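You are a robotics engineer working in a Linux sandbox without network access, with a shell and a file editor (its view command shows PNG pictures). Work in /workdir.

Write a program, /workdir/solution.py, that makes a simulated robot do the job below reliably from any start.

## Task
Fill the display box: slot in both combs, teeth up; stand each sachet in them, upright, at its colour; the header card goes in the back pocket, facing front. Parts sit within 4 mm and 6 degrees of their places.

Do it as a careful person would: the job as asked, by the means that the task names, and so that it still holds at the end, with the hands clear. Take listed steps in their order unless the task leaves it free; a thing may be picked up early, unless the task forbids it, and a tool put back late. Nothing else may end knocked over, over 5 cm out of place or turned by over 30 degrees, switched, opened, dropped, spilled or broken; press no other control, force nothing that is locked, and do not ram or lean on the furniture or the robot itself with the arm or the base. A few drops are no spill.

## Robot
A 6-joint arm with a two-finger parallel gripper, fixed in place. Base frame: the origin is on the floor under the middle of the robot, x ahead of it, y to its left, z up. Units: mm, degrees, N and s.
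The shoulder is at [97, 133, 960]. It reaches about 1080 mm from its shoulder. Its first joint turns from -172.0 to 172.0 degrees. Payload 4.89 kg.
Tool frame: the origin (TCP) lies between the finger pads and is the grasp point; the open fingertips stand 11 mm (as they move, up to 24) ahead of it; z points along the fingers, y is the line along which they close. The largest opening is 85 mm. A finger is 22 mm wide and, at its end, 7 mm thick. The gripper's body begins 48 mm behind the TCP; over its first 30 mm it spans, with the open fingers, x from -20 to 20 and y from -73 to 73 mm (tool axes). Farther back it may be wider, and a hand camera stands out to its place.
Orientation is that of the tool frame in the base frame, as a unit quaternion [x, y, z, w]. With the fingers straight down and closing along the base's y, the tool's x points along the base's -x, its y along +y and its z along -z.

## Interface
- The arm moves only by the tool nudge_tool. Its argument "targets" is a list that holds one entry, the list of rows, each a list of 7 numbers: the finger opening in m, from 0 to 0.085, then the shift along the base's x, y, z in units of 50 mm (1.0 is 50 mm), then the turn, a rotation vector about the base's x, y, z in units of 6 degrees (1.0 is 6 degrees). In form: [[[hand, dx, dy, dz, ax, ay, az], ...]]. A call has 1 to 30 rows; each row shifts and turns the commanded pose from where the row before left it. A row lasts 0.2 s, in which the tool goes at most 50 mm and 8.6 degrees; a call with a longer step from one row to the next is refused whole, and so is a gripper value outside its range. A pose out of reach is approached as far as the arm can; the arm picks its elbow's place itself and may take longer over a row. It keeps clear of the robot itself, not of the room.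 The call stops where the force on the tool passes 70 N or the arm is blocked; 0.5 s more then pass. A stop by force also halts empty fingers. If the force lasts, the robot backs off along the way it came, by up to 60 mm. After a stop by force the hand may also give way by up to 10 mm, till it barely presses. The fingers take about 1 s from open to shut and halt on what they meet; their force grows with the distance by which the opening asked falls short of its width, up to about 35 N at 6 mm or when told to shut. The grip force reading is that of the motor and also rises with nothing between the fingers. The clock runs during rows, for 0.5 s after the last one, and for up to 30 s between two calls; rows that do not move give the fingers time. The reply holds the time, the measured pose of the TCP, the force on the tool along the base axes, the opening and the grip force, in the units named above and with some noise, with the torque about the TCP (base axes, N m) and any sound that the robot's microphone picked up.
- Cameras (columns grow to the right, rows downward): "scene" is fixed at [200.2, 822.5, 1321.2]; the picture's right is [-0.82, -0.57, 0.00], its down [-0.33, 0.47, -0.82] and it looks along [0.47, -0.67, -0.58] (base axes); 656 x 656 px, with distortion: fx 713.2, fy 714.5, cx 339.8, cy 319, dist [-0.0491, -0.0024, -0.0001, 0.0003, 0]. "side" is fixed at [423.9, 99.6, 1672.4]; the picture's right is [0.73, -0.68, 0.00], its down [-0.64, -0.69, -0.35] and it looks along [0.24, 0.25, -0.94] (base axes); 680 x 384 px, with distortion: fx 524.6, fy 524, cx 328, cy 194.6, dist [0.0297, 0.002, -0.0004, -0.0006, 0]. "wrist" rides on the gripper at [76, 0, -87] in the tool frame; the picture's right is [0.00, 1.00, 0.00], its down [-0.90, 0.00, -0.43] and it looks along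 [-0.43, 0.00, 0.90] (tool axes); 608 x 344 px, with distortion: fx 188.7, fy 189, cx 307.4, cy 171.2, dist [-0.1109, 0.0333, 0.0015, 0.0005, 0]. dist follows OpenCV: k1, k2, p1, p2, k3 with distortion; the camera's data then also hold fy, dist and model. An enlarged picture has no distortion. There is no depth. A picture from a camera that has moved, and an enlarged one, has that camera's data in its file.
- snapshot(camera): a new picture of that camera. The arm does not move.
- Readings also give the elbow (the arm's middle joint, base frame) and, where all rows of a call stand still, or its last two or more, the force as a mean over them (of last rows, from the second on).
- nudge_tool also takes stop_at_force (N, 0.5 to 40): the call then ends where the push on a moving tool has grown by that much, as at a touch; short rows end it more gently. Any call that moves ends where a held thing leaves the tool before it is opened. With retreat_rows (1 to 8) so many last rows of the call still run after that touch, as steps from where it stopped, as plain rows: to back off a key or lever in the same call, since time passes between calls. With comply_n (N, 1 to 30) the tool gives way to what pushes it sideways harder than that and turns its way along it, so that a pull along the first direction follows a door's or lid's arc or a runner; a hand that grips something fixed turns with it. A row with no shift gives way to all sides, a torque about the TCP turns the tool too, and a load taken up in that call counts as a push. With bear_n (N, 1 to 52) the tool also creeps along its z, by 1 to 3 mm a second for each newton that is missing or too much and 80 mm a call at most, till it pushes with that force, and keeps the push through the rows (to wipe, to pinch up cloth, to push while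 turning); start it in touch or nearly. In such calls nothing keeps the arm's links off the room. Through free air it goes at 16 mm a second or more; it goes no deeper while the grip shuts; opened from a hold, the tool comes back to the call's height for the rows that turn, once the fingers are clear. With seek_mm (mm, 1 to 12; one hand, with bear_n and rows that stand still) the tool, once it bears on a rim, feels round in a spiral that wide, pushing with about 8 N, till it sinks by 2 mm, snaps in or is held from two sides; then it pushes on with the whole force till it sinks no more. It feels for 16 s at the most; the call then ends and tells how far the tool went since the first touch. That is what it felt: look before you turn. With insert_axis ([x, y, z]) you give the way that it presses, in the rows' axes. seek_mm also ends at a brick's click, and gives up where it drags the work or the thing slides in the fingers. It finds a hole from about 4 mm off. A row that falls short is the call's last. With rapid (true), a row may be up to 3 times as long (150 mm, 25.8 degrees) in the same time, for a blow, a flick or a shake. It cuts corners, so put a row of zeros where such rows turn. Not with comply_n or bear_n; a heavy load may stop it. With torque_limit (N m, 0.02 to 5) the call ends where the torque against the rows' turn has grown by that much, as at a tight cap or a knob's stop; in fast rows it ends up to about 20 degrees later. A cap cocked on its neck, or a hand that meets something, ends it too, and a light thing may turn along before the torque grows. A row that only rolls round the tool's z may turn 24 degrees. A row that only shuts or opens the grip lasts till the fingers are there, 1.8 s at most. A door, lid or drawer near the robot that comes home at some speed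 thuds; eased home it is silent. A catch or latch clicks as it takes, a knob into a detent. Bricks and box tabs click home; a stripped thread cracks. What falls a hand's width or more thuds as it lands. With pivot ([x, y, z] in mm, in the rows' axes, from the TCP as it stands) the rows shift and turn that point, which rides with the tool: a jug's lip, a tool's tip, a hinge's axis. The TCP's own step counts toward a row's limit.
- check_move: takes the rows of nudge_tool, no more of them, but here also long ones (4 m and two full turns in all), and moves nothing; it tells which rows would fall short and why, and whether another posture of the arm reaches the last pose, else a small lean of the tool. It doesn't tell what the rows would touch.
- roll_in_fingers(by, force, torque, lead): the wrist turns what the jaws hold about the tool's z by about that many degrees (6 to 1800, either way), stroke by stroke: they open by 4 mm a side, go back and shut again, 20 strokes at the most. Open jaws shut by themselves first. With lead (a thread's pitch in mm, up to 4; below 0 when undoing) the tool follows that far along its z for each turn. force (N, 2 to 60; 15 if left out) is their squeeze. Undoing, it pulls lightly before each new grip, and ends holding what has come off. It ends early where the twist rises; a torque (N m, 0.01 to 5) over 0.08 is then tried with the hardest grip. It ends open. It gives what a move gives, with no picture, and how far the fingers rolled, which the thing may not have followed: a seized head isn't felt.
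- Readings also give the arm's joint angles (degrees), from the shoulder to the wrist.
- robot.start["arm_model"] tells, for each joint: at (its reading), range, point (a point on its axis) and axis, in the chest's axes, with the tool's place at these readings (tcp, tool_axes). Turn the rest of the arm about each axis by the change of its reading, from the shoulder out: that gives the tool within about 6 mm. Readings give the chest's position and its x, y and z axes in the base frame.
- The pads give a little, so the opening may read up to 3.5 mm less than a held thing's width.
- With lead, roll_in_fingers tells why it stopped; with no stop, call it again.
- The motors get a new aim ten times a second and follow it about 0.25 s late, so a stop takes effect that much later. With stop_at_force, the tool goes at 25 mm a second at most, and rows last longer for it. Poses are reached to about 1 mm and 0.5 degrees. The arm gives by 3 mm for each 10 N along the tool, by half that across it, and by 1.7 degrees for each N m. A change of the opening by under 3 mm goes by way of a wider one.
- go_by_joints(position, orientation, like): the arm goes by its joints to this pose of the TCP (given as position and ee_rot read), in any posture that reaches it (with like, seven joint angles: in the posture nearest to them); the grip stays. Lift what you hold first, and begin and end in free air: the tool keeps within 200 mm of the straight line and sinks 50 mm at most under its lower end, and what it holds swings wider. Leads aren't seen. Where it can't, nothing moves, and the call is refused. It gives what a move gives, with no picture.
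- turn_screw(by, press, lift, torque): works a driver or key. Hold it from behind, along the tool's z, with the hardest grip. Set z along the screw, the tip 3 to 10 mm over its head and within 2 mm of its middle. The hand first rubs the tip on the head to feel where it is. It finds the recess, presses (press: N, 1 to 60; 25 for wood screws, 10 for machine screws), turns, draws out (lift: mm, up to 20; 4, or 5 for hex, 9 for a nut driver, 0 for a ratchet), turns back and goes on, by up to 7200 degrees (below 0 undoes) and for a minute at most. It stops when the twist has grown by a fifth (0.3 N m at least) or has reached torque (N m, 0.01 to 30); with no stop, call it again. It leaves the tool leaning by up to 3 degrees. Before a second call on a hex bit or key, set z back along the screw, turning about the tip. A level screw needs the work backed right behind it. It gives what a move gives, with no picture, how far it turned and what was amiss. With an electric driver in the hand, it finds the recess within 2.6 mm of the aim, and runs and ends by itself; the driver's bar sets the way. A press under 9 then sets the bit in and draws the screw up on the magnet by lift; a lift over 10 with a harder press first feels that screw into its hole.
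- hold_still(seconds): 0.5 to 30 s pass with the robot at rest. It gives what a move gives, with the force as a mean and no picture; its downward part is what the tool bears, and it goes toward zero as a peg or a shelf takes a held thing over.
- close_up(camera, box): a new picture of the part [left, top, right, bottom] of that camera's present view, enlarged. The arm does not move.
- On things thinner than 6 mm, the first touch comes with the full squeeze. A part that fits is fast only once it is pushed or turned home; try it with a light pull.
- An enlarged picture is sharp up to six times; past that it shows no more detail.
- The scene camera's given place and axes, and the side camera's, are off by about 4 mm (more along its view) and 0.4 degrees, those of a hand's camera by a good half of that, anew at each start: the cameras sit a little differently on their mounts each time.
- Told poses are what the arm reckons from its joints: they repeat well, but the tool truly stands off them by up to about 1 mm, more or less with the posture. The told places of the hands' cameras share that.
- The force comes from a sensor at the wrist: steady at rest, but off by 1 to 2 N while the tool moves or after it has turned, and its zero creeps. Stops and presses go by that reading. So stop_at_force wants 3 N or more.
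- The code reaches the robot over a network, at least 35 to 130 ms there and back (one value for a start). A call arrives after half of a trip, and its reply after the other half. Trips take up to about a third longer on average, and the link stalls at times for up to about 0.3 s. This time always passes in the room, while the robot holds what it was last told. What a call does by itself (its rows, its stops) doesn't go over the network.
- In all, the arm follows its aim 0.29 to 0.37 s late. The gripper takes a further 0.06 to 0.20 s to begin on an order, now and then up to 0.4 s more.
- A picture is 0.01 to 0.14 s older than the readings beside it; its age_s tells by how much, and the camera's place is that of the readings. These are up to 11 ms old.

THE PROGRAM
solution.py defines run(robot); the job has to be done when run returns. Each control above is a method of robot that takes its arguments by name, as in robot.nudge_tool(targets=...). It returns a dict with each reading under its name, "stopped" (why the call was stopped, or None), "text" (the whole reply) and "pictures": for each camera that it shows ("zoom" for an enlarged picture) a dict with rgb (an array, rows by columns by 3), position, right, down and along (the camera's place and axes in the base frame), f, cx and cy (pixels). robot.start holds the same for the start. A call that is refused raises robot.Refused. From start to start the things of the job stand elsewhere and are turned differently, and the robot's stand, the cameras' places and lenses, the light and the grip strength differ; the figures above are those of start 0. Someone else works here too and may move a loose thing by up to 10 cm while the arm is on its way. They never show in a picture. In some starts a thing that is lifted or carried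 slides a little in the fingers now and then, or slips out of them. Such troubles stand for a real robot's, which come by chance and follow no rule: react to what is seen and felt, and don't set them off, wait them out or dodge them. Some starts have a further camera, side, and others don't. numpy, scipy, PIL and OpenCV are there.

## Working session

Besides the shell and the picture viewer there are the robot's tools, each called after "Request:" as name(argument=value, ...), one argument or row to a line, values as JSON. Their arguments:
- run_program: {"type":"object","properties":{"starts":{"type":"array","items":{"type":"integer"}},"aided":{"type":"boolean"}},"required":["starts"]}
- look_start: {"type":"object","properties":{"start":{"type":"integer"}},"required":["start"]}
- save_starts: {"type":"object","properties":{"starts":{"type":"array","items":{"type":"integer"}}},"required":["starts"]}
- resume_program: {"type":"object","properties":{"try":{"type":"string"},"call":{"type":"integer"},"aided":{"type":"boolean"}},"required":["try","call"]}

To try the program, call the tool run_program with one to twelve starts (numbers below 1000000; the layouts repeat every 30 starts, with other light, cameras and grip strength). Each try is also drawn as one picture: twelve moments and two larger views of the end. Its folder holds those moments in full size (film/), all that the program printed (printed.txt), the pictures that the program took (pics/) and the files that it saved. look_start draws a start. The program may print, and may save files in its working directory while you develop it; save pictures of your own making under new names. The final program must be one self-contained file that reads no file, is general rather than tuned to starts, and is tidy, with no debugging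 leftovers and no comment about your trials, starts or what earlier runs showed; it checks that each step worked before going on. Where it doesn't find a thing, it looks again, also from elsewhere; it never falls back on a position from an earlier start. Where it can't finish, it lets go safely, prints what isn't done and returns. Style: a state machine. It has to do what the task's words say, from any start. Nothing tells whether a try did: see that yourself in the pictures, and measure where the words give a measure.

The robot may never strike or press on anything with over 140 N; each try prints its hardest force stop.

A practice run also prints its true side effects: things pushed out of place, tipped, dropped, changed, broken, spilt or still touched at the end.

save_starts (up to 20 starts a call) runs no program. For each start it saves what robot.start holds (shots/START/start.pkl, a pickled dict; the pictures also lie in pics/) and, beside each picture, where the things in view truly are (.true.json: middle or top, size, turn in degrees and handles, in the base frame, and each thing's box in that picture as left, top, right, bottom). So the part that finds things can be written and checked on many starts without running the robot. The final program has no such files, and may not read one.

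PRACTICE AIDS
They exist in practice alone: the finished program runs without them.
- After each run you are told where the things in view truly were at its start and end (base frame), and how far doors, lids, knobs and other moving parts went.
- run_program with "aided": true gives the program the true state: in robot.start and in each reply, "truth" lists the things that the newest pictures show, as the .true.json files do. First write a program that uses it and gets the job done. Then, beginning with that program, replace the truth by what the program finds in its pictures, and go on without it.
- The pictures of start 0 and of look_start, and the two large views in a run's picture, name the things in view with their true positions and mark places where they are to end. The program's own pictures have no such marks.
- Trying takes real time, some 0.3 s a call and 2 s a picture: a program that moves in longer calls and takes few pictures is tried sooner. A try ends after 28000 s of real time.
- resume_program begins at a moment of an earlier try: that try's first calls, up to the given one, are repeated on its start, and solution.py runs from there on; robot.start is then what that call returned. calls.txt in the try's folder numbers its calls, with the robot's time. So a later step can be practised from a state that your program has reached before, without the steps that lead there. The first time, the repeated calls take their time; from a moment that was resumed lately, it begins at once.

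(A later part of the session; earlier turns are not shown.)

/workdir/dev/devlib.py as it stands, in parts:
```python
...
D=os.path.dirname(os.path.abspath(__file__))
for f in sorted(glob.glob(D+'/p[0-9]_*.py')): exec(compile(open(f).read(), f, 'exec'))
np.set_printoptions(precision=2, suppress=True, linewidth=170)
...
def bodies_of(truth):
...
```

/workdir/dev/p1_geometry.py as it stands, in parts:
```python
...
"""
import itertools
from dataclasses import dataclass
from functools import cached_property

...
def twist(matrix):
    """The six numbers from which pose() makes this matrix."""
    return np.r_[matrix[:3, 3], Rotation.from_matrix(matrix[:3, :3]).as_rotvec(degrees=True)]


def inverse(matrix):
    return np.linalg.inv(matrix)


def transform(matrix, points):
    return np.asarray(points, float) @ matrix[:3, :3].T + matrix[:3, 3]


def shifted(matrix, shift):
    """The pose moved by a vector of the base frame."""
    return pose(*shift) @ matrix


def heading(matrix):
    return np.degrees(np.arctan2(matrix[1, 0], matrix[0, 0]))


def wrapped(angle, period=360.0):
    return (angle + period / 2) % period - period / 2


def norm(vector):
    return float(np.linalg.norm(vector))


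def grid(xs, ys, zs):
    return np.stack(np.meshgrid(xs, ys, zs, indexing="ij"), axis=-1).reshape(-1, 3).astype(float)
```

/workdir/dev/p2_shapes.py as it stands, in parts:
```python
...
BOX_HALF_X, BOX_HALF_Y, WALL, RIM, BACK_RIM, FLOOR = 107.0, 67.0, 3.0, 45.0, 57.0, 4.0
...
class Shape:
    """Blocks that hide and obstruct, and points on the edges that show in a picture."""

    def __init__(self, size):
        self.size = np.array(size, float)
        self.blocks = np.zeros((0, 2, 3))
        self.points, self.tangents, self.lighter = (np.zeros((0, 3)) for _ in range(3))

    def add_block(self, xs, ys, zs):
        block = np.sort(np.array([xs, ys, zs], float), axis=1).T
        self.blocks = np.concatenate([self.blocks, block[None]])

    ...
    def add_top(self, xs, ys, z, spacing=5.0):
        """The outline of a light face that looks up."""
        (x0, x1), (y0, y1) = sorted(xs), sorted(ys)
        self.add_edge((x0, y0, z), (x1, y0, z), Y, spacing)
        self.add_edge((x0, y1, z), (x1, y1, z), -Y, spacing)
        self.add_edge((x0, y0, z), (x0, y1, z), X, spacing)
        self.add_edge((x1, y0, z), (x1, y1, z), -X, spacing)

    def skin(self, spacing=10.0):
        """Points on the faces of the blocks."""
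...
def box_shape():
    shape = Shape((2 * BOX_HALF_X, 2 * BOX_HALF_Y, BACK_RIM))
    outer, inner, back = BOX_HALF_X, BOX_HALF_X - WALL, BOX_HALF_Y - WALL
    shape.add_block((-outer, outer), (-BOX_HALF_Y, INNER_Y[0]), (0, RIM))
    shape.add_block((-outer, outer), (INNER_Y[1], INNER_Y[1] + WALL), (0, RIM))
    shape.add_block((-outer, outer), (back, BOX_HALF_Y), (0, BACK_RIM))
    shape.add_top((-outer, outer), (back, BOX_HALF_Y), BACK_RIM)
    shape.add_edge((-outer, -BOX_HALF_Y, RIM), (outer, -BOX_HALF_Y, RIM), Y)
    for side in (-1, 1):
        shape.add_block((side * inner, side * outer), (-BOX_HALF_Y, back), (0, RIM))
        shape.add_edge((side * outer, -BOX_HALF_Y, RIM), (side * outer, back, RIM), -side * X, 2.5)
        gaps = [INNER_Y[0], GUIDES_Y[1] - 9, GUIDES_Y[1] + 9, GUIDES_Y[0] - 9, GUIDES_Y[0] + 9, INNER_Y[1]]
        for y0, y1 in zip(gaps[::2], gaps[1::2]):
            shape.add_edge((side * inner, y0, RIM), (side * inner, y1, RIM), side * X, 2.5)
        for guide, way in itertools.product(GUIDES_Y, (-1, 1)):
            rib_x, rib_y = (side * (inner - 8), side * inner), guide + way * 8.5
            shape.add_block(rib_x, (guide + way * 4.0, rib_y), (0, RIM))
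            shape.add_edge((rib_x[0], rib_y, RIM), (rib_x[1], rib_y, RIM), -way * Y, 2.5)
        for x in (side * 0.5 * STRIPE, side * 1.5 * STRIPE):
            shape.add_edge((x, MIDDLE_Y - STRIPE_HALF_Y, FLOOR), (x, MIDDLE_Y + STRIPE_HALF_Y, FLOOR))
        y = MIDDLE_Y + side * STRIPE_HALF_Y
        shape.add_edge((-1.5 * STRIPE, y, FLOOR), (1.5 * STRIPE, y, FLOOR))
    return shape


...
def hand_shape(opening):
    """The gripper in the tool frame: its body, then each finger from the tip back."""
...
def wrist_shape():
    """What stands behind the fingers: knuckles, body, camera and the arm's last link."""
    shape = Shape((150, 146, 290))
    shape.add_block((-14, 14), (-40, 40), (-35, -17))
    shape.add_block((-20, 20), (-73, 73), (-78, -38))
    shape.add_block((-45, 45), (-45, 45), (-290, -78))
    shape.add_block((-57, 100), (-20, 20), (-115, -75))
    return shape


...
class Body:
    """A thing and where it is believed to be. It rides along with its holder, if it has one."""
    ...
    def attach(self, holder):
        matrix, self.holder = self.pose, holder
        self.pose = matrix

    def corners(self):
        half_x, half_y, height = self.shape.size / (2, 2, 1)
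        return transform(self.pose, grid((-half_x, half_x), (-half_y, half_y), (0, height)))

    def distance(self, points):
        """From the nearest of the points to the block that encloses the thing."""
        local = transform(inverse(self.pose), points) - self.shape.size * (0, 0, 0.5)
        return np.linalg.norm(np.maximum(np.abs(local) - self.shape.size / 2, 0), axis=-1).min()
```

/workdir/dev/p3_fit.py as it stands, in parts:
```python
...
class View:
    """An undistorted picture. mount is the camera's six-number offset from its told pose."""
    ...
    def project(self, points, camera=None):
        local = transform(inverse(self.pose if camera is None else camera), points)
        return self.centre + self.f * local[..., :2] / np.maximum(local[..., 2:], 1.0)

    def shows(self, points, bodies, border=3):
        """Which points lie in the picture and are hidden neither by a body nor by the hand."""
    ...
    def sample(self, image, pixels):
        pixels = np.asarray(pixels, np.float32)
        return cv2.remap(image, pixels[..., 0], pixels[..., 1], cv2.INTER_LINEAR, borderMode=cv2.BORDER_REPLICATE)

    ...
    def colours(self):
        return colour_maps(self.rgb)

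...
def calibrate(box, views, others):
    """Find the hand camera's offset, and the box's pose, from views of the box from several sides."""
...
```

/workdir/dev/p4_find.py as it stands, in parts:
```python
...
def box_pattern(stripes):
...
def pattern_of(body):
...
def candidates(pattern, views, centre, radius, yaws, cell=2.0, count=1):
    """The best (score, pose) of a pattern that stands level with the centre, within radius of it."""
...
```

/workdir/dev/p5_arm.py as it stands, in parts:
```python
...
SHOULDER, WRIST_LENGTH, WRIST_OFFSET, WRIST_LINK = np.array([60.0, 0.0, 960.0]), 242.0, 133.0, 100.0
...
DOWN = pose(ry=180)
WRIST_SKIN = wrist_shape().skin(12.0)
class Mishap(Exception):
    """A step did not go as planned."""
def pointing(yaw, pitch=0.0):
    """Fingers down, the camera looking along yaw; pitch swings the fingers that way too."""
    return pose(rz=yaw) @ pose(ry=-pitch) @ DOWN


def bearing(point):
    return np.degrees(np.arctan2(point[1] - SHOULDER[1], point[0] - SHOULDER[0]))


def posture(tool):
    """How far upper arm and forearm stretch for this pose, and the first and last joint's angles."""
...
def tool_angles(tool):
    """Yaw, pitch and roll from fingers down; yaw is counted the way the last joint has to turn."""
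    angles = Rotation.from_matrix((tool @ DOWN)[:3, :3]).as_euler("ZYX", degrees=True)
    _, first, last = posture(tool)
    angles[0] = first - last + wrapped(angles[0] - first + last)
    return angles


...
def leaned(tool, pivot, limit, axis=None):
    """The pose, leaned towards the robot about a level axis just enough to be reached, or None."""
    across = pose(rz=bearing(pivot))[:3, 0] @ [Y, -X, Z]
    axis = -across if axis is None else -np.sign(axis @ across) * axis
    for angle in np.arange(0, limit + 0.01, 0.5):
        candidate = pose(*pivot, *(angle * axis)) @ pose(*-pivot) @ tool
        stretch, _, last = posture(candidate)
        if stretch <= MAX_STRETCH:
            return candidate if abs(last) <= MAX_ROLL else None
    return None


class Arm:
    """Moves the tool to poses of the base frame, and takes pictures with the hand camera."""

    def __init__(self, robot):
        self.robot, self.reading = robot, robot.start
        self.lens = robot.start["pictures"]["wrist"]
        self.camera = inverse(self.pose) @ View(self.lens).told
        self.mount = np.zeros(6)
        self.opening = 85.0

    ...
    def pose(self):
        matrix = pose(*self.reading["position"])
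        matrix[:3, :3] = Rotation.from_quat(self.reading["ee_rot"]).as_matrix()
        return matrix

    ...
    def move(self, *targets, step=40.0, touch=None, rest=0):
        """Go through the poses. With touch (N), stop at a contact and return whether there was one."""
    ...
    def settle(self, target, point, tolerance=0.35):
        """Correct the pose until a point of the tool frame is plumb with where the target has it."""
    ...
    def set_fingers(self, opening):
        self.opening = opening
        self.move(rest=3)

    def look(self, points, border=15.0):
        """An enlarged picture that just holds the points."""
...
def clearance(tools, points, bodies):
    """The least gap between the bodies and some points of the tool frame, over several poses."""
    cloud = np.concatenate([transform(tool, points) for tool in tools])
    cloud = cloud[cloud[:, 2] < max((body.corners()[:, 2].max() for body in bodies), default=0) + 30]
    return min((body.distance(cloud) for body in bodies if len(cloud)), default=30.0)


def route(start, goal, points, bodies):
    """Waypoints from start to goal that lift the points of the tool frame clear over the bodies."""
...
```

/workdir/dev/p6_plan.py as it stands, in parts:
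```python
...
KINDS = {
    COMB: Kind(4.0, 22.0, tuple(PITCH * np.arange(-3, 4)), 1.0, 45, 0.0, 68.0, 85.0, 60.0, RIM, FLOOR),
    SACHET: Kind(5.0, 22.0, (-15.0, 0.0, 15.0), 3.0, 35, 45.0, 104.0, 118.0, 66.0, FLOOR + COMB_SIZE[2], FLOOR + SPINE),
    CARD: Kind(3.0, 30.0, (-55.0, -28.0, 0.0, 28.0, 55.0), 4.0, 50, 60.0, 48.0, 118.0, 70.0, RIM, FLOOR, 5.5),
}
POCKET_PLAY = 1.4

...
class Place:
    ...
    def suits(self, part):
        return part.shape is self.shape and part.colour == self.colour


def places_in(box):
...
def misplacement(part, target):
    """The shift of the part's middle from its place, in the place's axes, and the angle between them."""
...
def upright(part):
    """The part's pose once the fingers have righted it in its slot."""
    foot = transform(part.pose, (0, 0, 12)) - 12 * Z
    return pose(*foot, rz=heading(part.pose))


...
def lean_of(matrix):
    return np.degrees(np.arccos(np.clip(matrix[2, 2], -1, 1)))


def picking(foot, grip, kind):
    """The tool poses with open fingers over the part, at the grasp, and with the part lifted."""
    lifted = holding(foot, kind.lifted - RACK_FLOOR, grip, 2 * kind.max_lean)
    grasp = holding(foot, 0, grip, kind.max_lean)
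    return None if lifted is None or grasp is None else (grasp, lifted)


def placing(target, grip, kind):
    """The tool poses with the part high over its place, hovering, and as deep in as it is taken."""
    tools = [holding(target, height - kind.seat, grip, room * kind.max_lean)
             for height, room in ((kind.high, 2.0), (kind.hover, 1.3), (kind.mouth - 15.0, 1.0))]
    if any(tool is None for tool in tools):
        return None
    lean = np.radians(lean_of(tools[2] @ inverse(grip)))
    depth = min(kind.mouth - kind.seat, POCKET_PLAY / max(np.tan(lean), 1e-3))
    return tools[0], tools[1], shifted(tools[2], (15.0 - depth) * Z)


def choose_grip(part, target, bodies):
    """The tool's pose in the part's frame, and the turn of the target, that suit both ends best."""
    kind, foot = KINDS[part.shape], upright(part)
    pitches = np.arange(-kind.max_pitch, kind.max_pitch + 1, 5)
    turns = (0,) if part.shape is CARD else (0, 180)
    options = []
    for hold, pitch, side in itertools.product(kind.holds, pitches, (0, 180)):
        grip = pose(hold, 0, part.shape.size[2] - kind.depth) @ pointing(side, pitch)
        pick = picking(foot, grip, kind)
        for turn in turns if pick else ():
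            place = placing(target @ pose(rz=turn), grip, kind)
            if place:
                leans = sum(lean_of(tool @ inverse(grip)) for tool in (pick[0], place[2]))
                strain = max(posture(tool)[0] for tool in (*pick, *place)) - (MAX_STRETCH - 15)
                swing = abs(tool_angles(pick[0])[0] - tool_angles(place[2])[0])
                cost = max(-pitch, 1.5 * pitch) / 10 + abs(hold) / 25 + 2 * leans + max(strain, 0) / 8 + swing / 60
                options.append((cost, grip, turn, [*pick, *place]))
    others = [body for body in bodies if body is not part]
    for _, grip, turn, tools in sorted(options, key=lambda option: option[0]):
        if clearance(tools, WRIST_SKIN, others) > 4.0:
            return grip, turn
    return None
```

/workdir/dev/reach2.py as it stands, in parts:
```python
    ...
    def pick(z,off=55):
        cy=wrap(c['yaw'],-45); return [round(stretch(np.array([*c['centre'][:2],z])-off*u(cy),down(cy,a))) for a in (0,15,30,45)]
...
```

```bash
cd /workdir/dev; python3 - <<'EOF'
s=open('p5_arm.py').read()
s=s.replace("across = pose(rz=bearing(pivot))[:3, 0] @ [Y, -X, Z]","across = pose(rz=bearing(pivot))[:3, 1]")
open('p5_arm.py','w').write(s)
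s=open('p1_geometry.py').read()
s=s.replace("import itertools\n","import itertools\nfrom collections import Counter\n")
open('p1_geometry.py','w').write(s)
s=open('p4_find.py').read()
s+='''def colour_match(body, views, others):
    """The share of the body's visible coloured points that show their colour."""
    matches = []
    for view, (colour, weight, points) in itertools.product(views, pattern_of(body)):
        points = transform(body.pose, points)
        points = points[view.shows(points, [other for other in others if other is not body])]
        if weight > 0 and len(points):
            matches.extend(view.sample(view.colours[colour], view.project(points)[None])[0])
    return float(np.mean(matches)) if matches else 0.0


def measure(body, views, others, slack=4.0):
    """Refit a body that stands within slack of where it is believed; return whether it is there."""
    believed = body.pose
    turn = np.degrees(slack / (body.shape.size[0] / 2))
    lean = {BOX: 0.05, COMB: 0.7}.get(body.shape, 2.0)
    agreement = fit_edges(body, views, others, [(slack, slack, 0, 0, 0, turn)], (slack, slack, 1.0, lean, 0.1, turn))
    there = agreement > 0.5 and colour_match(body, views, others) > 0.3
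    if not there:
        body.pose = believed
    return there


def stripe_orders():
    return [COLOURS[k:] + COLOURS[:k] for k in range(len(COLOURS))]


def box_candidates(views, centre, radius, heights, cell, count=1):
    """Boxes whose floor stripes would explain the views, the likeliest first."""
    found = [(score, Body("display box", BOX, matrix, stripes))
             for stripes, height in itertools.product(stripe_orders(), heights)
             for score, matrix in candidates(box_pattern(stripes), views, np.r_[centre[:2], height], radius,
                                             np.arange(0, 360, 1.25 * cell), cell, count)]
    return [box for score, box in sorted(found, key=lambda entry: -entry[0]) if score > 0.45]


def face_box(box, views):
    """The box fitted to its edges, either way round, or None if neither way fits."""
    about_stripes = pose(0, MIDDLE_Y, 0, rz=180) @ pose(0, -MIDDLE_Y, 0)
    options = [box, Body(box.name, BOX, box.pose @ about_stripes, box.colour[::-1])]
    searches = [(8, 8, 0, 0, 0, 4), (3, 3, 14, 0, 0, 0), (3, 3, 2, 0, 0, 1)]
    agreements = [fit_edges(option, views, [], searches, (8, 8, 10, 0.05, 0.05, 4)) for option in options]
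    return options[np.argmax(agreements)] if max(agreements) > 0.5 else None


def face_card(card, views, others):
    """Turn the card's frame so that its print faces -y; return whether a face was seen well enough."""
    lettering = grid(np.linspace(-55, 55, 56), 0, np.linspace(0.45, 0.9, 25) * CARD_SIZE[2])
    points, vote = transform(card.pose, lettering), 0.0
    for view in views:
        eye = transform(inverse(card.pose), view.pose[:3, 3]) - lettering.mean(axis=0)
        seen = view.shows(points, [other for other in others if other is not card])
        if abs(eye[1]) > 0.25 * norm(eye) and seen.mean() > 0.7:
            shade = np.log(view.sample(view.rgb, view.project(points).reshape(56, 25, 2)).mean(axis=2) + 10)
            detail = (shade - cv2.GaussianBlur(shade, (0, 0), 3)).ravel()[seen].std()
            vote += -eye[1] / norm(eye) * np.clip(np.log(detail / 0.09), -1, 1)
    if vote < 0:
        card.pose = card.pose @ pose(rz=180)
    return abs(vote) > 0.1


def find_standing(shape, colour, wanted, views, centre, radius, others):
    """Up to so many parts of one sort that stand in racks and are not among the others."""
    name = {COMB: "comb", CARD: "header card"}.get(shape, f"{colour} sachet")
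    found = []
    pattern = pattern_of(Body(name, shape, None, colour))
    for score, matrix in candidates(pattern, views, centre, radius, np.arange(0, 180, 3), count=wanted + 5):
        part, known = Body(name, shape, matrix, colour), [*others, *found]
        top = transform(matrix, grid(np.linspace(-0.4, 0.4, 15) * shape.size[0], 0, shape.size[2] - 10))
        if len(found) == wanted or score < 0.3 or any(body.distance(top) < 6 for body in known):
            continue
        if measure(part, views, known, 8.0) and (shape is not CARD or face_card(part, views, known)):
            found.append(part)
    return found


'''
open('p4_find.py','w').write(s)
EOF
cat > p7_job.py <<'EOF'
# ---------------------------------------------------------------- the job

TABLE_HEIGHTS = np.arange(660.0, 781.0, 20.0)
SURVEY_SPOTS = ((-260, -60), (-140, -210), (140, -210), (260, -90),
                (-380, -170), (-200, 20), (0, -120), (360, -190))
MAX_ATTEMPTS, MAX_MISHAPS = 5, 25
TOUCH_FORCE, MAX_SLIDE = 4.0, 18.0
SEARCH_OFFSETS = (0.0, 0.0, 0.8, -0.8, 1.6, -1.6)


class Job:
    """The state machine. Each state is a method that returns the next state."""

    def __init__(self, robot):
        self.robot, self.arm = robot, Arm(robot)
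        self.box, self.parts, self.places = None, [], []
        self.filled, self.attempts = {}, Counter()
        self.place = self.part = self.origin = None
        self.turn = self.jams = self.mishaps = 0
        self.views = []

    def run(self):
        state = self.find_box
        while state:
            try:
                state = state()
            except (Mishap, self.robot.Refused) as mishap:
                print(f"{state.__name__}: {mishap}")
                self.mishaps += 1
                state = self.recover if self.mishaps <= MAX_MISHAPS else self.report

    # -- what is known

    @property
    def bodies(self):
        return [self.box, *self.parts] if self.box else []

    @property
    def holding(self):
        return self.part is not None and self.part.holder is self.arm

    @property
    def kind(self):
        return KINDS[self.part.shape]

    @property
    def target(self):
        return self.box.pose @ self.place.local @ pose(rz=self.turn)

    @property
    def front(self):
        """The box's frame, turned if need be so that y points away from the robot."""
        away = self.box.pose[:2, 1] @ (self.box.pose[:2, 3] - SHOULDER[:2]) > 0
        return self.box.pose @ pose(rz=0 if away else 180)

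    def missing(self):
        """How many parts of each shape and colour have not been found."""
        wanted = Counter((place.shape, place.colour) for place in self.places)
        return wanted - Counter((part.shape, part.colour) for part in self.parts)

    # -- moves and looks that several states use

    def travel(self, goal):
        if goal is None:
            raise Mishap("a pose is out of reach")
        points = [WRIST_SKIN, hand_shape(self.arm.opening).skin(12.0)]
        if self.holding:
            points.append(transform(self.part.local, self.part.shape.skin(8.0)))
        obstacles = [body for body in self.bodies if body.holder is not self.arm]
        self.arm.move(*route(self.arm.pose, goal, np.concatenate(points), obstacles), rest=1)

    def look_down(self, point, yaw, height, shown):
        """A picture of the points shown, from over a point of the table."""
        self.travel(leaned(pose(*point, rz=yaw) @ pose(30, 0, height) @ DOWN, point, 45))
        return self.arm.look(shown)

    def look_around(self, point, yaw, height, span):
        return self.look_down(point, yaw, height, point + grid((-span, span), (-span, span), (0, 100)))

    def look_beside(self, part, tool, side):
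        """A picture of a standing part from just over the grasp, a little to one side of its plane."""
        step = side * KINDS[part.shape].side_step * part.pose[:3, 1]
        self.travel(leaned(shifted(tool, step + 60 * Z), tool[:3, 3] - 60 * Z, 25))
        return self.arm.look(part.corners())

    def follow_box(self, view):
        """Refit the box; if it is not where it was, search the view for it."""
        if measure(self.box, [view], self.bodies):
            return True
        believed = self.box.pose
        yaws = heading(believed) + np.arange(-60, 61, 3)
        for _, matrix in candidates(pattern_of(self.box), [view], believed[:3, 3], 160, yaws, 3.0, 4):
            self.box.pose = matrix
            if measure(self.box, [view], self.bodies, 14.0):
                return True
        self.box.pose = believed
        return False

    def check_grip(self):
        if abs(self.arm.width - self.kind.width) > 2.0:
            raise Mishap(f"the {self.part.name} is not between the fingers")

    # -- states

    def find_box(self):
        """Look closely wherever the fixed cameras show stripes, then all round."""
        fixed = [View(picture) for name, picture in self.robot.start["pictures"].items() if name != "wrist"]
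        height = np.median(TABLE_HEIGHTS)
        spots = [box.pose[:3, 3] for box in box_candidates(fixed, SHOULDER + 400 * X, 750, [height], 8.0, 2)[:3]]
        spots += [pose(*SHOULDER[:2], height, rz=turn)[:3] @ (700, 0, 0, 1) for turn in (0, 35, -35, 70, -70)]
        for spot in spots:
            view = self.look_around(spot, bearing(spot), 320, 400)
            for candidate in box_candidates([view], spot, 330, TABLE_HEIGHTS, 4.0)[:2]:
                self.box = face_box(candidate, [view])
                if self.box:
                    self.views = [view]
                    return self.calibrate_camera
        return self.report

    def calibrate_camera(self):
        """See the box from three sides to learn how the hand camera really sits."""
        for height in (200, 230):
            for turn in (180, 90, 0):
                self.views.append(self.look_down(self.box.pose[:3, 3], heading(self.front) + turn, height,
                                                 self.box.corners()))
                self.follow_box(self.views[-1])
            box = face_box(self.box, self.views[-3:])
            if box and calibrate(box, self.views[-4:], []):
                self.box, self.places = box, places_in(box)
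                return self.survey
        raise Mishap("the pictures of the box do not agree")

    def survey(self):
        """Look round the box from ever more spots until every part is found."""
        views, self.views = self.views, []
        self.parts = [part for part in self.parts if part.holder is self.box]
        self.arm.set_fingers(85.0)
        for count, spot in enumerate(SURVEY_SPOTS, 1):
            views.append(self.look_around(transform(self.front, (*spot, 0)), heading(self.front) + 90, 280, 330))
            if count >= 4 and count % 2 == 0:
                centre = transform(self.front, (0, -60, RACK_FLOOR))
                for (shape, colour), wanted in self.missing().items():
                    self.parts += find_standing(shape, colour, wanted, views, centre, 480, self.bodies)
                if not self.missing():
                    break
        return self.choose

    def choose(self):
        """Take up the first empty place, with the nearest part that suits it."""
        for place in self.places:
            if place in self.filled or self.attempts[place] >= MAX_ATTEMPTS:
                continue
            if place.shape is SACHET and any(other.shape is COMB and other not in self.filled for other in self.places):
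                continue
            free = [part for part in self.parts if place.suits(part) and part not in self.filled.values()]
            if free:
                self.place = place
                self.part = min(free, key=lambda part: norm(part.pose[:3, 3] - self.box.pose[:3, 3]))
                self.attempts[place] += 1
                return self.approach
        return self.inspect

    def approach(self):
        """Plan the grip, and measure the part from close by."""
        plan = choose_grip(self.part, self.box.pose @ self.place.local, self.bodies)
        if plan is None:
            raise Mishap(f"no grip on the {self.part.name} reaches its place")
        self.grip, self.turn = plan
        self.arm.opening = self.kind.opening
        grasp = upright(self.part) @ self.grip
        nearer = np.sign(self.part.pose[:3, 1] @ (SHOULDER - self.part.pose[:3, 3]))
        for side in (nearer, -nearer):
            if measure(self.part, [self.look_beside(self.part, grasp, side)], self.bodies):
                return self.grasp
        raise Mishap(f"the {self.part.name} is not where it was")

    def grasp(self):
        self.origin = upright(self.part)
        tools = picking(self.origin, self.grip, self.kind)
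        if tools is None:
            return self.approach
        grasp, lifted = tools
        over = shifted(grasp, 42 * grasp[:3, :3] @ self.grip[2, :3])
        self.travel(over)
        self.arm.settle(over, (0, 0, 0))
        if self.arm.move(grasp, step=10, touch=6.0):
            raise Mishap(f"the fingers met something at the {self.part.name}")
        self.arm.settle(grasp, (0, 0, 0), 0.5)
        self.arm.set_fingers(0.0)
        self.check_grip()
        self.part.holder, self.part.local, self.jams = self.arm, inverse(self.grip), 0
        self.arm.move(shifted(self.arm.pose, 30 * Z), step=10)
        self.arm.move(lifted, step=25)
        self.check_grip()
        return self.carry

    def way_in(self):
        tools = placing(self.target, inverse(self.part.local), self.kind)
        if tools is None:
            raise Mishap(f"the place of the {self.place.name} is out of reach")
        return tools

    def carry(self):
        """Bring the part high over its place, and go after the box if that has moved."""
        for _ in range(3):
            high = self.way_in()[0]
            self.travel(high)
            self.check_grip()
            if not self.follow_box(self.arm.look(self.box.corners())):
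                break
            if norm(self.way_in()[0][:3, 3] - high[:3, 3]) < 10:
                return self.insert
        wide = self.look_around(self.box.pose[:3, 3], tool_angles(self.arm.pose)[0], 300, 300)
        raise Mishap("the box has moved" if self.follow_box(wide) else "the box is not to be seen")

    def insert(self):
        """Line the part up over its slot and lower it until it touches."""
        if self.arm.move(self.way_in()[1], step=10, touch=TOUCH_FORCE, rest=1):
            raise Mishap(f"the {self.part.name} met something over the box")
        if self.part.shape is not SACHET or self.jams:
            view = self.arm.look(self.box.corners())
            if not measure(self.box, [view], self.bodies):
                raise Mishap("the box is not where it was")
            if self.part.shape is COMB:
                self.measure_held_comb()
        _, hover, deep = self.way_in()
        offset = SEARCH_OFFSETS[self.jams] * self.target[:3, 1 if self.part.shape is CARD else 0]
        hover, deep = shifted(hover, offset), shifted(deep, offset)
        self.arm.settle(hover, self.part.local[:3, 3])
        self.arm.move(shifted(deep, -3 * Z), step=5, touch=TOUCH_FORCE)
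        self.check_grip()
        travel = self.kind.mouth - transform(inverse(self.box.pose), (deep @ self.part.local)[:3, 3])[2]
        if self.arm.pose[2, 3] - deep[2, 3] < min(MAX_SLIDE, 0.7 * travel):
            return self.release
        print(f"the {self.part.name} caught on the way in")
        self.arm.move(hover, step=10)
        self.jams += 1
        return self.insert if self.jams < len(SEARCH_OFFSETS) else self.put_back

    def measure_held_comb(self):
        believed = self.part.local
        view = self.arm.look(self.part.corners())
        searches = [(3, 1, 9, 0, 9 if self.jams else 1, 0)]
        if fit_edges(self.part, [view], [], searches, (3, 0.7, 5, 0.1, 4, 0.3)) < 0.5:
            self.part.local = believed

    def let_go(self, holder):
        """Open the fingers a little and draw them off the part."""
        self.arm.set_fingers(self.kind.width + 8.0)
        up = self.part.pose[:3, 2]
        self.part.attach(holder)
        self.arm.move(shifted(self.arm.pose, 45 * up), step=15)

    def release(self):
        self.let_go(self.box)
        self.part.pose = self.target
        return self.check

    def check(self):
        """See that the part sits in its place."""
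        tool = self.part.pose @ self.grip
        nearer = np.sign(self.part.pose[:3, 1] @ self.box.pose[:3, :3] @ (1, -1, 0))
        for side in (nearer, -nearer):
            view = self.look_beside(self.part, tool, side)
            self.follow_box(view)
            if self.sits(self.part, self.place, [view]):
                self.filled[self.place] = self.part
                return self.choose
        raise Mishap(f"the {self.place.name} does not sit right")

    def sits(self, part, place, views):
        if not measure(part, views, self.bodies):
            return False
        shift, angle = misplacement(part, self.box.pose @ place.local)
        return norm(shift) < 4.0 and angle < 6.0

    def put_back(self):
        """Stand the part where it was taken from."""
        tools = picking(self.origin, inverse(self.part.local), self.kind)
        self.travel(tools and tools[1])
        self.arm.move(tools[0], step=8, touch=TOUCH_FORCE)
        self.let_go(None)
        return self.choose

    def recover(self):
        """Get clear; then go on with the part in the hand, or look afresh."""
        if self.holding and abs(self.arm.width - self.kind.width) > 2.0:
            self.parts.remove(self.part)
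            self.part = None
        if self.box is None or not self.places:
            self.box = None
            return self.find_box
        rise = max(0.0, self.box.pose[2, 3] + 200 - self.arm.pose[2, 3])
        clear = leaned(shifted(self.arm.pose, rise * Z), self.arm.pose[:3, 3] - 80 * Z, 15)
        if clear is not None:
            self.arm.move(clear, step=15)
        if not self.holding:
            return self.survey
        self.attempts[self.place] += 1
        return self.carry if self.attempts[self.place] <= MAX_ATTEMPTS else self.put_back

    def inspect(self):
        """Look the whole box over once more."""
        self.arm.opening = 85.0
        views = [self.look_down(transform(self.front, (x, -30, 0)), heading(self.front) + 90, 240, self.box.corners() + 40 * Z)
                 for x in (-70, 70)]
        self.follow_box(views[-1])
        for place, part in list(self.filled.items()):
            if not self.sits(part, place, views):
                del self.filled[place]
        return self.report

    def report(self):
        undone = [place.name for place in self.places if place not in self.filled]
        if undone or not self.places:
            print("Not done:", ", ".join(undone) or "the box was not found")
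        else:
            print("The display box is filled.")


def run(robot):
    Job(robot).run()
EOF
cat > monitor.py <<'EOF'


# ================================================================ development monitor
import pickle as _pk, time as _time, traceback as _tb
_LOG = open("log.txt", "w"); _SHOTS = []; _TRUTH = [None]; _STATE = ["start"]
np.set_printoptions(precision=1, suppress=True, linewidth=200)
def _log(*a): print(*a, file=_LOG, flush=True)
_print = print
def print(*a, **k):
    _print(*a, **k)
    if "file" not in k: _log("PRINT", *a)
_NAMES = {"comb": "card comb", "green sachet": "mint sachet", "yellow sachet": "chamomile sachet", "red sachet": "hibiscus sachet"}
def _true(body):
    c = transform(body.pose, body.shape.size * (0, 0, .5))
    T = [t for t in (_TRUTH[0] or []) if t["name"] == _NAMES.get(body.name, body.name) and "yaw" in t]
    if not T: return ""
    t = min(T, key=lambda t: norm(t["centre"] - c))
    return "err %s yaw %.1f tilt %s/%.1f" % ((c - t["centre"]) @ pose(rz=heading(body.pose))[:3, :3], wrapped(heading(body.pose) - t["yaw"], 180 if body.shape in (COMB, SACHET) else 360), t["tilt"], lean_of(body.pose))
class _Robot:
    def __init__(s, r): s.r = r; s.start = r.start; s.Refused = r.Refused; s.n = 0; s.last = r.start; _TRUTH[0] = r.start.get("truth"); s.seen = {}
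    def __getattr__(s, name):
        def call(**k):
            out = getattr(s.r, name)(**k); s.n += 1
            if out.get("truth"): _TRUTH[0] = out["truth"]
            if name == "nudge_tool":
                s.last = out; rows = np.array(k["targets"][0])
                extra = [l for l in out["text"].split("\n") if l.split(":")[0] not in ("time_s", "position", "ee_rot", "contact_force", "torque", "gripper_width", "finger_force", "joint angles", "elbow", "chest position", "chest axes", "joints allow a turn about the tool's z of", "mean force")]
                _log("    #%d t%.0f n%d d%s -> %s F%s T%s w%.1f q7 %.0f %s" % (s.n, out["time_s"], len(rows), rows[:, 1:4].sum(0) * 50, out["position"], out["contact_force"], out["torque"], out["gripper_width"], out["joint angles"][-1], " | ".join(e[:110] for e in extra)))
            if out.get("pictures"):
                for cam, pic in out["pictures"].items():
                    pic = dict(pic); pic["jpg"] = cv2.imencode(".jpg", pic.pop("rgb"), [cv2.IMWRITE_JPEG_QUALITY, 96, cv2.IMWRITE_JPEG_SAMPLING_FACTOR, cv2.IMWRITE_JPEG_SAMPLING_FACTOR_444])[1]
                    _SHOTS.append(dict(tag=_STATE[0], cam=k.get("camera"), pic=pic, p=s.last["position"], q=s.last["ee_rot"], w=s.last["gripper_width"], t=s.last["time_s"], truth=out.get("truth"), call=s.n, mount=_JOB[0].arm.mount.copy(),
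                                       bodies=[(b.name, b.colour, b.pose.copy(), "arm" if b.holder is _JOB[0].arm else "box" if b.holder else None) for b in _JOB[0].bodies]))
                    _log("    #%d shot %d f %.0f" % (s.n, len(_SHOTS) - 1, pic["f"]))
            return out
        return call
_JOB = [None]
_fit = fit_edges
def fit_edges(body, views, others, searches, spread):
    p0 = body.pose.copy(); a = _fit(body, views, others, searches, spread)
    _log("  fit %s v%d agree %.2f colour %.2f moved %s %s" % (body.name, len(views), a, colour_match(body, views, others), twist(inverse(p0) @ body.pose), _true(body)))
    return a
_choose = choose_grip
def choose_grip(*a):
    r = _choose(*a); _log("  grip", r and (r[0][:3, 3], Rotation.from_matrix((r[0] @ DOWN)[:3, :3]).as_euler("ZYX", degrees=True), r[1])); return r
def _wrap(name):
    f = getattr(Job, name)
    def g(self):
        _STATE[0] = name + (" " + self.part.name if self.part else "")
        _log("STATE", _STATE[0], "|", self.place and self.place.name, "cpu %.0f" % _time.process_time())
        r = f(self)
        if name == "calibrate_camera": _log("  mount", np.round(self.arm.mount, 2).tolist())
        return r
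    g.__name__ = name; setattr(Job, name, g)
for _n in "STATES".split(): _wrap(_n)
def run(robot):
    _JOB[0] = Job(_Robot(robot))
    try: _JOB[0].run()
    except Exception: _log(_tb.format_exc()); _print(_tb.format_exc()[-600:])
    finally: _pk.dump(dict(shots=_SHOTS), open("shots.pkl", "wb"))
EOF
cat > build.py <<'EOF'
import glob,sys,re,os
os.chdir(os.path.dirname(os.path.abspath(__file__)))
src=''.join(open(f).read().rstrip('\n')+'\n\n\n' for f in sorted(glob.glob('p[0-9]_*.py'))).rstrip('\n')+'\n'
if 'final' not in sys.argv:
    states=re.findall(r'    def (\w+)\(self\):',src[src.index('    # -- states'):])
    states=[s for s in states if re.search(r'self\.%s\b(?!\()'%s,src)]
    src+=open('monitor.py').read().replace('STATES',' '.join(states))
    for extra in sys.argv[1:]: src+=open(extra).read()
open('../solution.py','w').write(src); compile(src,'solution.py','exec'); print(len(src.split('\n')),'lines')
EOF
python3 build.py
cat > t10.py <<'EOF'
from devlib import *
import json
for s in range(30):
    th={}
    for f in glob.glob(f'../shots/{s}/pics/*.true.json'):
        for t in json.load(open(f))['things']: th[(t['name'],tuple(t['centre']))]=t
    Bs=bodies_of(th.values()); box=[b for b in Bs if b.shape is BOX][0]; box.colour=COLOURS
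    free=[b for b in Bs if b is not box]; out=[]; t=time.time()
    for pl in places_in(box):
        c=[p for p in free if pl.suits(p)]
        if not c: out.append('none'); continue
        p=min(c,key=lambda p:norm(p.pose[:3,3]-box.pose[:3,3])); free.remove(p)
        r=choose_grip(p,box.pose@pl.local,Bs)
        if r is None: out.append('FAIL'); continue
        g,turn=r; k=KINDS[p.shape]; T=box.pose@pl.local@pose(rz=turn)
        pk=picking(upright(p),g,k); pc=placing(T,g,k)
        e=Rotation.from_matrix((g@DOWN)[:3,:3]).as_euler('ZYX',degrees=True)
        l=[lean_of(x@inverse(g)) for x in (pk[0],pc[2])]
        out.append('%.0f/%.0f/%.0f'%(g[0,3],-e[1],tool_angles(pc[2])[0])+(' L%.1f %.1f'%tuple(l) if max(l)>.1 else ''))
        p.pose=T
    print(s,'%.1fs'%(time.time()-t),' '.join(out))
EOF
python3 t10.py
```

```text
1275 lines
0 4.0s 0/0/-44 0/0/136 0/0/46 0/0/46 0/0/-134 0/0/46 0/0/46 0/0/46 0/0/46 0/0/-134 0/0/46 0/0/-44
1 3.8s 0/0/-47 0/0/133 0/0/-137 0/0/43 0/0/-137 0/0/43 0/0/-137 0/0/43 0/0/43 0/-5/-137 0/-5/-137 0/-25/133
2 2.3s 0/0/-43 0/0/-43 0/0/-133 0/-5/-133 0/0/47 0/0/47 0/0/-133 0/0/47 0/0/47 0/0/-133 0/0/47 0/0/-43
3 2.5s 0/0/141 0/0/141 0/0/-129 0/0/-129 0/0/51 0/0/-129 0/0/51 0/0/51 0/0/-129 0/0/51 0/0/51 0/0/-39
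4 2.8s 0/0/-44 0/0/-44 0/0/-134 0/-20/-134 0/0/-134 0/-10/-134 0/0/-134 0/0/-134 0/-5/-134 0/0/-134 0/0/-134 0/-10/136
5 3.5s FAIL 0/0/135 0/-5/-135 0/-10/-135 0/5/45 0/-5/-135 -15/5/45 0/10/45 0/-10/-135 -15/10/45 0/15/45 -28/-45/131 L0.0 4.5
6 3.3s 0/0/-45 0/0/135 -15/-10/-135 -15/-5/-135 0/0/45 0/0/45 0/0/45 0/0/45 0/0/45 0/0/-135 0/0/45 0/-10/135
7 2.7s 0/0/-47 0/0/-47 -15/-15/-137 -15/-15/-137 0/0/43 0/0/43 0/0/-137 0/0/43 0/0/43 0/0/-137 0/0/43 0/0/133
8 2.4s 0/0/154 0/0/154 0/0/64 0/0/64 0/0/64 0/0/64 0/0/-116 0/0/64 0/0/-116 0/0/64 0/0/64 0/0/154
9 2.7s 0/0/134 0/0/-46 0/0/44 0/0/44 0/0/44 0/0/44 0/0/44 0/0/44 0/0/44 0/0/44 0/0/44 0/0/-46
10 2.5s 0/0/-46 0/0/-46 0/0/44 0/0/44 0/0/44 0/0/-136 0/0/-136 0/0/-136 0/0/44 0/0/-136 0/0/-136 0/0/-46
11 2.6s -43/0/-43 0/0/137 0/0/47 0/0/47 0/0/47 0/0/47 0/-5/-133 -15/0/47 0/5/47 0/5/47 0/-10/-133 0/-25/135 L1.0 4.5
12 2.5s 0/0/132 0/0/-48 0/0/42 0/0/42 0/0/42 0/0/42 0/0/42 0/0/42 0/0/42 0/0/42 0/0/42 0/-15/132
13 3.1s FAIL -43/0/-38 0/-10/-128 0/-10/-128 0/-10/-128 0/-15/-128 0/-15/-128 0/-20/-128 0/-25/-128 0/-25/-128 0/-30/-128 -55/-40/139 L1.0 3.5
14 3.3s 0/0/-43 0/0/137 0/0/-133 0/0/-133 0/0/-133 0/0/-133 0/0/47 0/0/-133 0/0/47 0/0/47 0/0/47 0/0/137
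15 2.7s 0/0/-38 0/0/-38 0/0/-128 0/0/52 0/0/-128 0/0/52 0/0/-128 0/0/52 0/-5/-128 0/-5/-128 0/-10/-128 0/-15/142
16 2.2s 0/0/-32 0/0/-32 0/-5/-122 0/-5/-122 0/0/58 0/0/58 0/0/58 0/0/58 0/0/58 0/0/58 0/0/58 0/0/-32
17 2.7s 0/0/-45 0/0/135 0/0/-135 0/0/45 0/0/45 0/0/45 0/0/-135 0/0/45 0/0/45 0/0/-135 0/0/45 0/0/-45
18 2.8s -43/0/135 0/0/-45 0/0/45 0/-5/-135 0/0/45 0/0/45 0/-5/-135 -15/0/45 -15/0/45 0/-5/-135 0/5/45 0/-15/134 L5.0 5.5
19 2.2s 0/0/-40 0/0/140 0/0/50 0/0/50 0/0/50 0/0/50 0/0/50 0/0/50 0/0/50 0/0/50 0/0/50 0/-10/140
20 2.5s 0/0/-46 0/0/-46 0/0/44 0/-10/-136 0/0/-136 0/0/-136 0/0/-136 0/0/-136 0/-5/-136 0/-5/-136 0/-10/-136 0/-20/134
21 2.3s 0/0/-47 0/0/133 0/0/43 0/-5/-137 0/0/43 0/0/43 0/0/43 0/0/43 0/0/-137 0/0/43 -15/0/43 0/-20/133
22 2.2s 0/0/135 0/0/-45 -15/0/-135 0/-30/-135 0/0/45 0/0/45 0/-20/-135 0/0/45 0/-10/-135 -15/0/45 0/5/45 0/-25/135
23 2.3s 0/0/132 0/0/-48 0/0/42 0/-10/-138 0/0/42 0/-5/-138 0/0/42 0/0/42 0/0/42 0/0/42 0/0/42 0/0/-48
24 2.3s 0/0/-45 0/0/-45 0/0/45 0/0/45 0/0/45 0/0/45 0/0/45 0/0/45 0/0/45 0/0/45 0/0/45 0/0/-45
25 2.4s 0/0/-44 0/0/-44 0/0/46 0/0/46 0/0/46 0/0/46 0/0/46 0/0/46 0/0/46 0/0/46 0/0/46 0/-5/136
26 2.2s 0/0/-37 0/0/-37 0/0/53 0/0/53 0/0/53 0/0/53 0/0/53 0/0/53 0/0/-127 0/0/53 0/0/53 0/0/-37
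27 2.3s 0/0/-43 0/0/-43 0/0/-133 0/0/-133 0/0/47 0/0/-133 0/0/47 0/0/47 0/0/47 0/0/47 0/0/47 0/0/-43
28 2.3s 0/0/-43 0/0/-43 0/0/-133 0/-20/-133 0/0/47 0/0/47 0/-10/-133 0/0/47 0/0/47 0/-5/-133 0/0/47 0/0/-43
29 2.7s 0/0/134 0/0/134 -15/0/-136 0/0/-136 0/0/44 0/0/-136 0/0/44 0/0/44 0/0/-136 0/0/44 0/0/44 0/0/-46
```

```bash
cd /workdir/dev; wc -l p*_*.py; python3 - <<'EOF'
s=open('p6_plan.py').read()
s=s.replace('''    tools = [holding(target, height - kind.seat, grip, room * kind.max_lean)
             for height, room in ((kind.high, 2.0), (kind.hover, 1.3), (kind.mouth - 15.0, 1.0))]''','''    stages = (kind.high, AIR_LEAN), (kind.hover, 1.3 * kind.max_lean), (kind.mouth - 15.0, kind.max_lean)
    tools = [holding(target, height - kind.seat, grip, max_lean) for height, max_lean in stages]''')
s=s.replace("kind.lifted - RACK_FLOOR, grip, 2 * kind.max_lean)","kind.lifted - RACK_FLOOR, grip, 1.5 * kind.max_lean)")
s=s.replace("POCKET_PLAY = 1.4","POCKET_PLAY, AIR_LEAN = 1.4, 10.0")
s=s.replace("1.0, 45, 0.0, 68.0, 85.0, 60.0","1.0, 55, 0.0, 68.0, 80.0, 58.0")
s=s.replace('''                swing = abs(tool_angles(pick[0])[0] - tool_angles(place[2])[0])
''','''                rolls = [posture(tool)[2] for tool in (pick[0], place[2])]
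                swing = abs(rolls[0] - rolls[1]) + abs(rolls[0]) / 4
''')
open('p6_plan.py','w').write(s)
EOF
python3 t10.py | egrep "^(5|11|13|18|22) "; python3 build.py
```

```text
   63 p1_geometry.py
  180 p2_shapes.py
  213 p3_fit.py
  166 p4_find.py
  155 p5_arm.py
  115 p6_plan.py
  322 p7_job.py
 1214 total
5 4.1s FAIL 0/0/-45 -15/0/45 -15/5/45 0/5/45 0/5/45 -15/5/45 0/10/45 0/10/45 -15/10/45 0/15/45 -28/-45/131 L0.0 4.5
11 3.5s -21/0/-43 0/0/-43 0/0/47 0/0/47 0/0/47 0/0/47 -15/0/47 -15/0/47 0/5/47 0/5/47 -15/5/47 0/-25/135 L1.0 4.5
13 5.9s FAIL -43/0/-38 0/5/52 0/-10/-128 0/10/52 0/-15/-128 0/-15/-128 0/-20/-128 0/-25/-128 0/-25/-128 0/-30/-128 -55/-40/139 L1.0 3.5
18 3.7s -21/0/-45 0/0/-45 0/0/45 0/5/45 0/0/45 0/0/45 -15/0/45 -15/0/45 -15/0/45 0/5/45 0/5/45 0/-15/134 L5.0 5.5
22 3.9s 0/0/-45 0/0/-45 -15/0/45 0/-30/-135 0/0/45 0/0/45 0/-20/-135 0/0/45 0/-10/-135 -15/0/45 0/5/45 0/-25/135
1276 lines
```

```bash
cd /workdir/dev; cat > t11.py <<'EOF'
from devlib import *
import json
for s in (5,13):
    th={}
    for f in glob.glob(f'../shots/{s}/pics/*.true.json'):
        for t in json.load(open(f))['things']: th[(t['name'],tuple(t['centre']))]=t
    Bs=bodies_of(th.values()); box=[b for b in Bs if b.shape is BOX][0]; box.colour=COLOURS
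    pl=places_in(box)[0]; T=box.pose@pl.local
    for b in Bs: print(b.name, twist(inverse(box.pose)@b.pose))
    for u in (0,-21.4,-42.8,-64.2):
        print(u,[(p,round(posture(shifted(T,54*Z)@pose(u,0,41)@pointing(180,-p))[0]), round(clearance([T@pose(u,0,41)@pointing(180,-p)],WRIST_SKIN,[b for b in Bs if b.shape is not COMB]))) for p in range(0,56,10)])
EOF
python3 t11.py
```

```text
display box [-0.  0.  0.  0.  0.  0.]
card comb [ -26.16 -144.96    4.      0.      0.      5.  ]
card comb [ -29.7  -108.89    4.      0.      0.      5.  ]
mint sachet [154.86 -98.29   4.     0.     0.    78.  ]
mint sachet [-268.7   -96.17    4.      0.      0.     65.  ]
mint sachet [ 246.07 -118.79    4.      0.      0.     78.  ]
chamomile sachet [-212.13 -121.62    4.      0.      0.     65.  ]
chamomile sachet [ 216.37 -111.72    4.      0.      0.     78.  ]
chamomile sachet [-296.98  -83.44    4.      0.      0.     65.  ]
hibiscus sachet [ 185.26 -104.65    4.      0.      0.     78.  ]
hibiscus sachet [-240.42 -108.89    4.      0.      0.     65.  ]
hibiscus sachet [-183.85 -134.35    4.      0.      0.     65.  ]
header card [-237.59   14.14    3.5     0.      0.     11.  ]
0 [(0, 832, 5), (10, 820, 2), (20, 809, 0), (30, 801, 0), (40, 795, 0), (50, 793, 0)]
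-21.4 [(0, 826, 5), (10, 815, 2), (20, 805, 0), (30, 797, 0), (40, 792, 0), (50, 790, 0)]
-42.8 [(0, 821, 5), (10, 810, 2), (20, 801, 0), (30, 794, 0), (40, 790, 0), (50, 788, 0)]
-64.2 [(0, 815, 5), (10, 806, 2), (20, 797, 0), (30, 791, 0), (40, 788, 0), (50, 786, 0)]
display box [-0.  0.  0.  0.  0.  0.]
card comb [-113.82 -172.68    4.      0.      0.    -20.  ]
card comb [-101.09 -138.62    4.      0.      0.    -20.  ]
mint sachet [  78.54 -178.49    4.      0.      0.     88.  ]
mint sachet [-337.27  -60.46    4.      0.      0.     96.  ]
mint sachet [ 171.42 -182.05    4.      0.      0.     88.  ]
chamomile sachet [-275.19  -53.84    4.      0.      0.     96.  ]
chamomile sachet [ 140.2  -181.07    4.      0.      0.     88.  ]
chamomile sachet [-367.61  -63.86    4.      0.      0.     96.  ]
hibiscus sachet [ 108.97 -180.09    4.      0.      0.     88.  ]
hibiscus sachet [-305.53  -57.24    4.      0.      0.     96.  ]
hibiscus sachet [-244.24  -51.23    4.      0.      0.     96.  ]
header card [-298.07   61.53    3.5     0.      0.     -5.  ]
0 [(0, 862, 5), (10, 843, 2), (20, 825, 0), (30, 812, 0), (40, 802, 0), (50, 798, 0)]
-21.4 [(0, 852, 5), (10, 834, 2), (20, 817, 0), (30, 804, 0), (40, 795, 0), (50, 791, 0)]
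-42.8 [(0, 843, 5), (10, 825, 2), (20, 810, 0), (30, 797, 0), (40, 788, 0), (50, 785, 0)]
-64.2 [(0, 834, 5), (10, 817, 2), (20, 803, 0), (30, 791, 0), (40, 782, 0), (50, 779, 0)]
```

```bash
cd /workdir/dev; python3 - <<'EOF'
s=open('p2_shapes.py').read()
s=s.replace('''        self.blocks = np.zeros((0, 2, 3))
''','''        self.hull = np.array([[self.size * (-0.5, -0.5, 0), self.size * (0.5, 0.5, 1)]])
        self.blocks = np.zeros((0, 2, 3))
''')
s=s.replace('''    """Blocks that hide and obstruct, and points on the edges that show in a picture."""''','''    """A hull to keep clear of, blocks that hide, and points on the edges that show in a picture."""''')
s=s.replace('''    shape.add_top((-outer, outer), (back, BOX_HALF_Y), BACK_RIM)
''','''    shape.hull = np.array([[(-outer, -BOX_HALF_Y, 0), (outer, back, RIM)], shape.blocks[-1]])
    shape.add_top((-outer, outer), (back, BOX_HALF_Y), BACK_RIM)
''')
a=s.index('        """From the nearest of the points'); 
s=s[:a]+'''        """From the nearest of the points to the thing's hull."""
        local = transform(inverse(self.pose), points)
        return min(np.linalg.norm(local - np.clip(local, low, high), axis=1).min() for low, high in self.shape.hull)


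'''
s=s.replace('''    shape.add_block((-14, 14), (-40, 40), (-35, -17))
    shape.add_block((-20, 20), (-73, 73), (-78, -38))
''','''    shape.add_block((-14, 14), (-33, 33), (-24, -17))
    shape.add_block((-14, 14), (-52, 52), (-40, -26))
    shape.add_block((-20, 20), (-73, 73), (-78, -42))
''')
open('p2_shapes.py','w').write(s)
s=open('p6_plan.py').read()
s=s.replace("np.arange(-3, 4)), 1.0, 55","np.arange(-3, 4)), -1.0, 55").replace("(-15.0, 0.0, 15.0), 3.0","(-15.0, 0.0, 15.0), 2.0")
s=s.replace("WRIST_SKIN, others) > 4.0","WRIST_SKIN, others) > 3.0")
open('p6_plan.py','w').write(s)
EOF
python3 t10.py | egrep "^(5|11|13|18|22) "; python3 build.py
```

```text
5 3.5s 0/-25/135 0/0/-45 -15/0/45 -15/5/45 0/5/45 0/5/45 -15/5/45 0/10/45 0/10/45 -15/10/45 0/15/45 -28/-45/131 L0.0 4.5
11 3.4s 0/-5/137 0/0/-43 0/0/47 0/0/47 0/0/47 0/0/47 -15/0/47 -15/0/47 0/5/47 0/5/47 -15/5/47 0/-25/135 L1.0 4.5
13 4.9s -21/-35/142 0/-10/142 0/5/52 0/-10/-128 0/10/52 0/-15/-128 0/-15/-128 0/-20/-128 0/-25/-128 0/-25/-128 0/-30/-128 -55/-40/139 L1.0 3.5
18 3.3s 0/5/-45 0/0/-45 0/0/45 0/5/45 0/0/45 0/0/45 -15/0/45 -15/0/45 -15/0/45 0/5/45 0/5/45 0/-15/134 L5.0 5.5
22 2.8s 0/0/-45 0/0/-45 -15/0/45 0/-30/-135 0/0/45 0/0/45 0/-20/-135 0/0/45 0/-10/-135 -15/0/45 0/5/45 0/-25/135
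1279 lines
```

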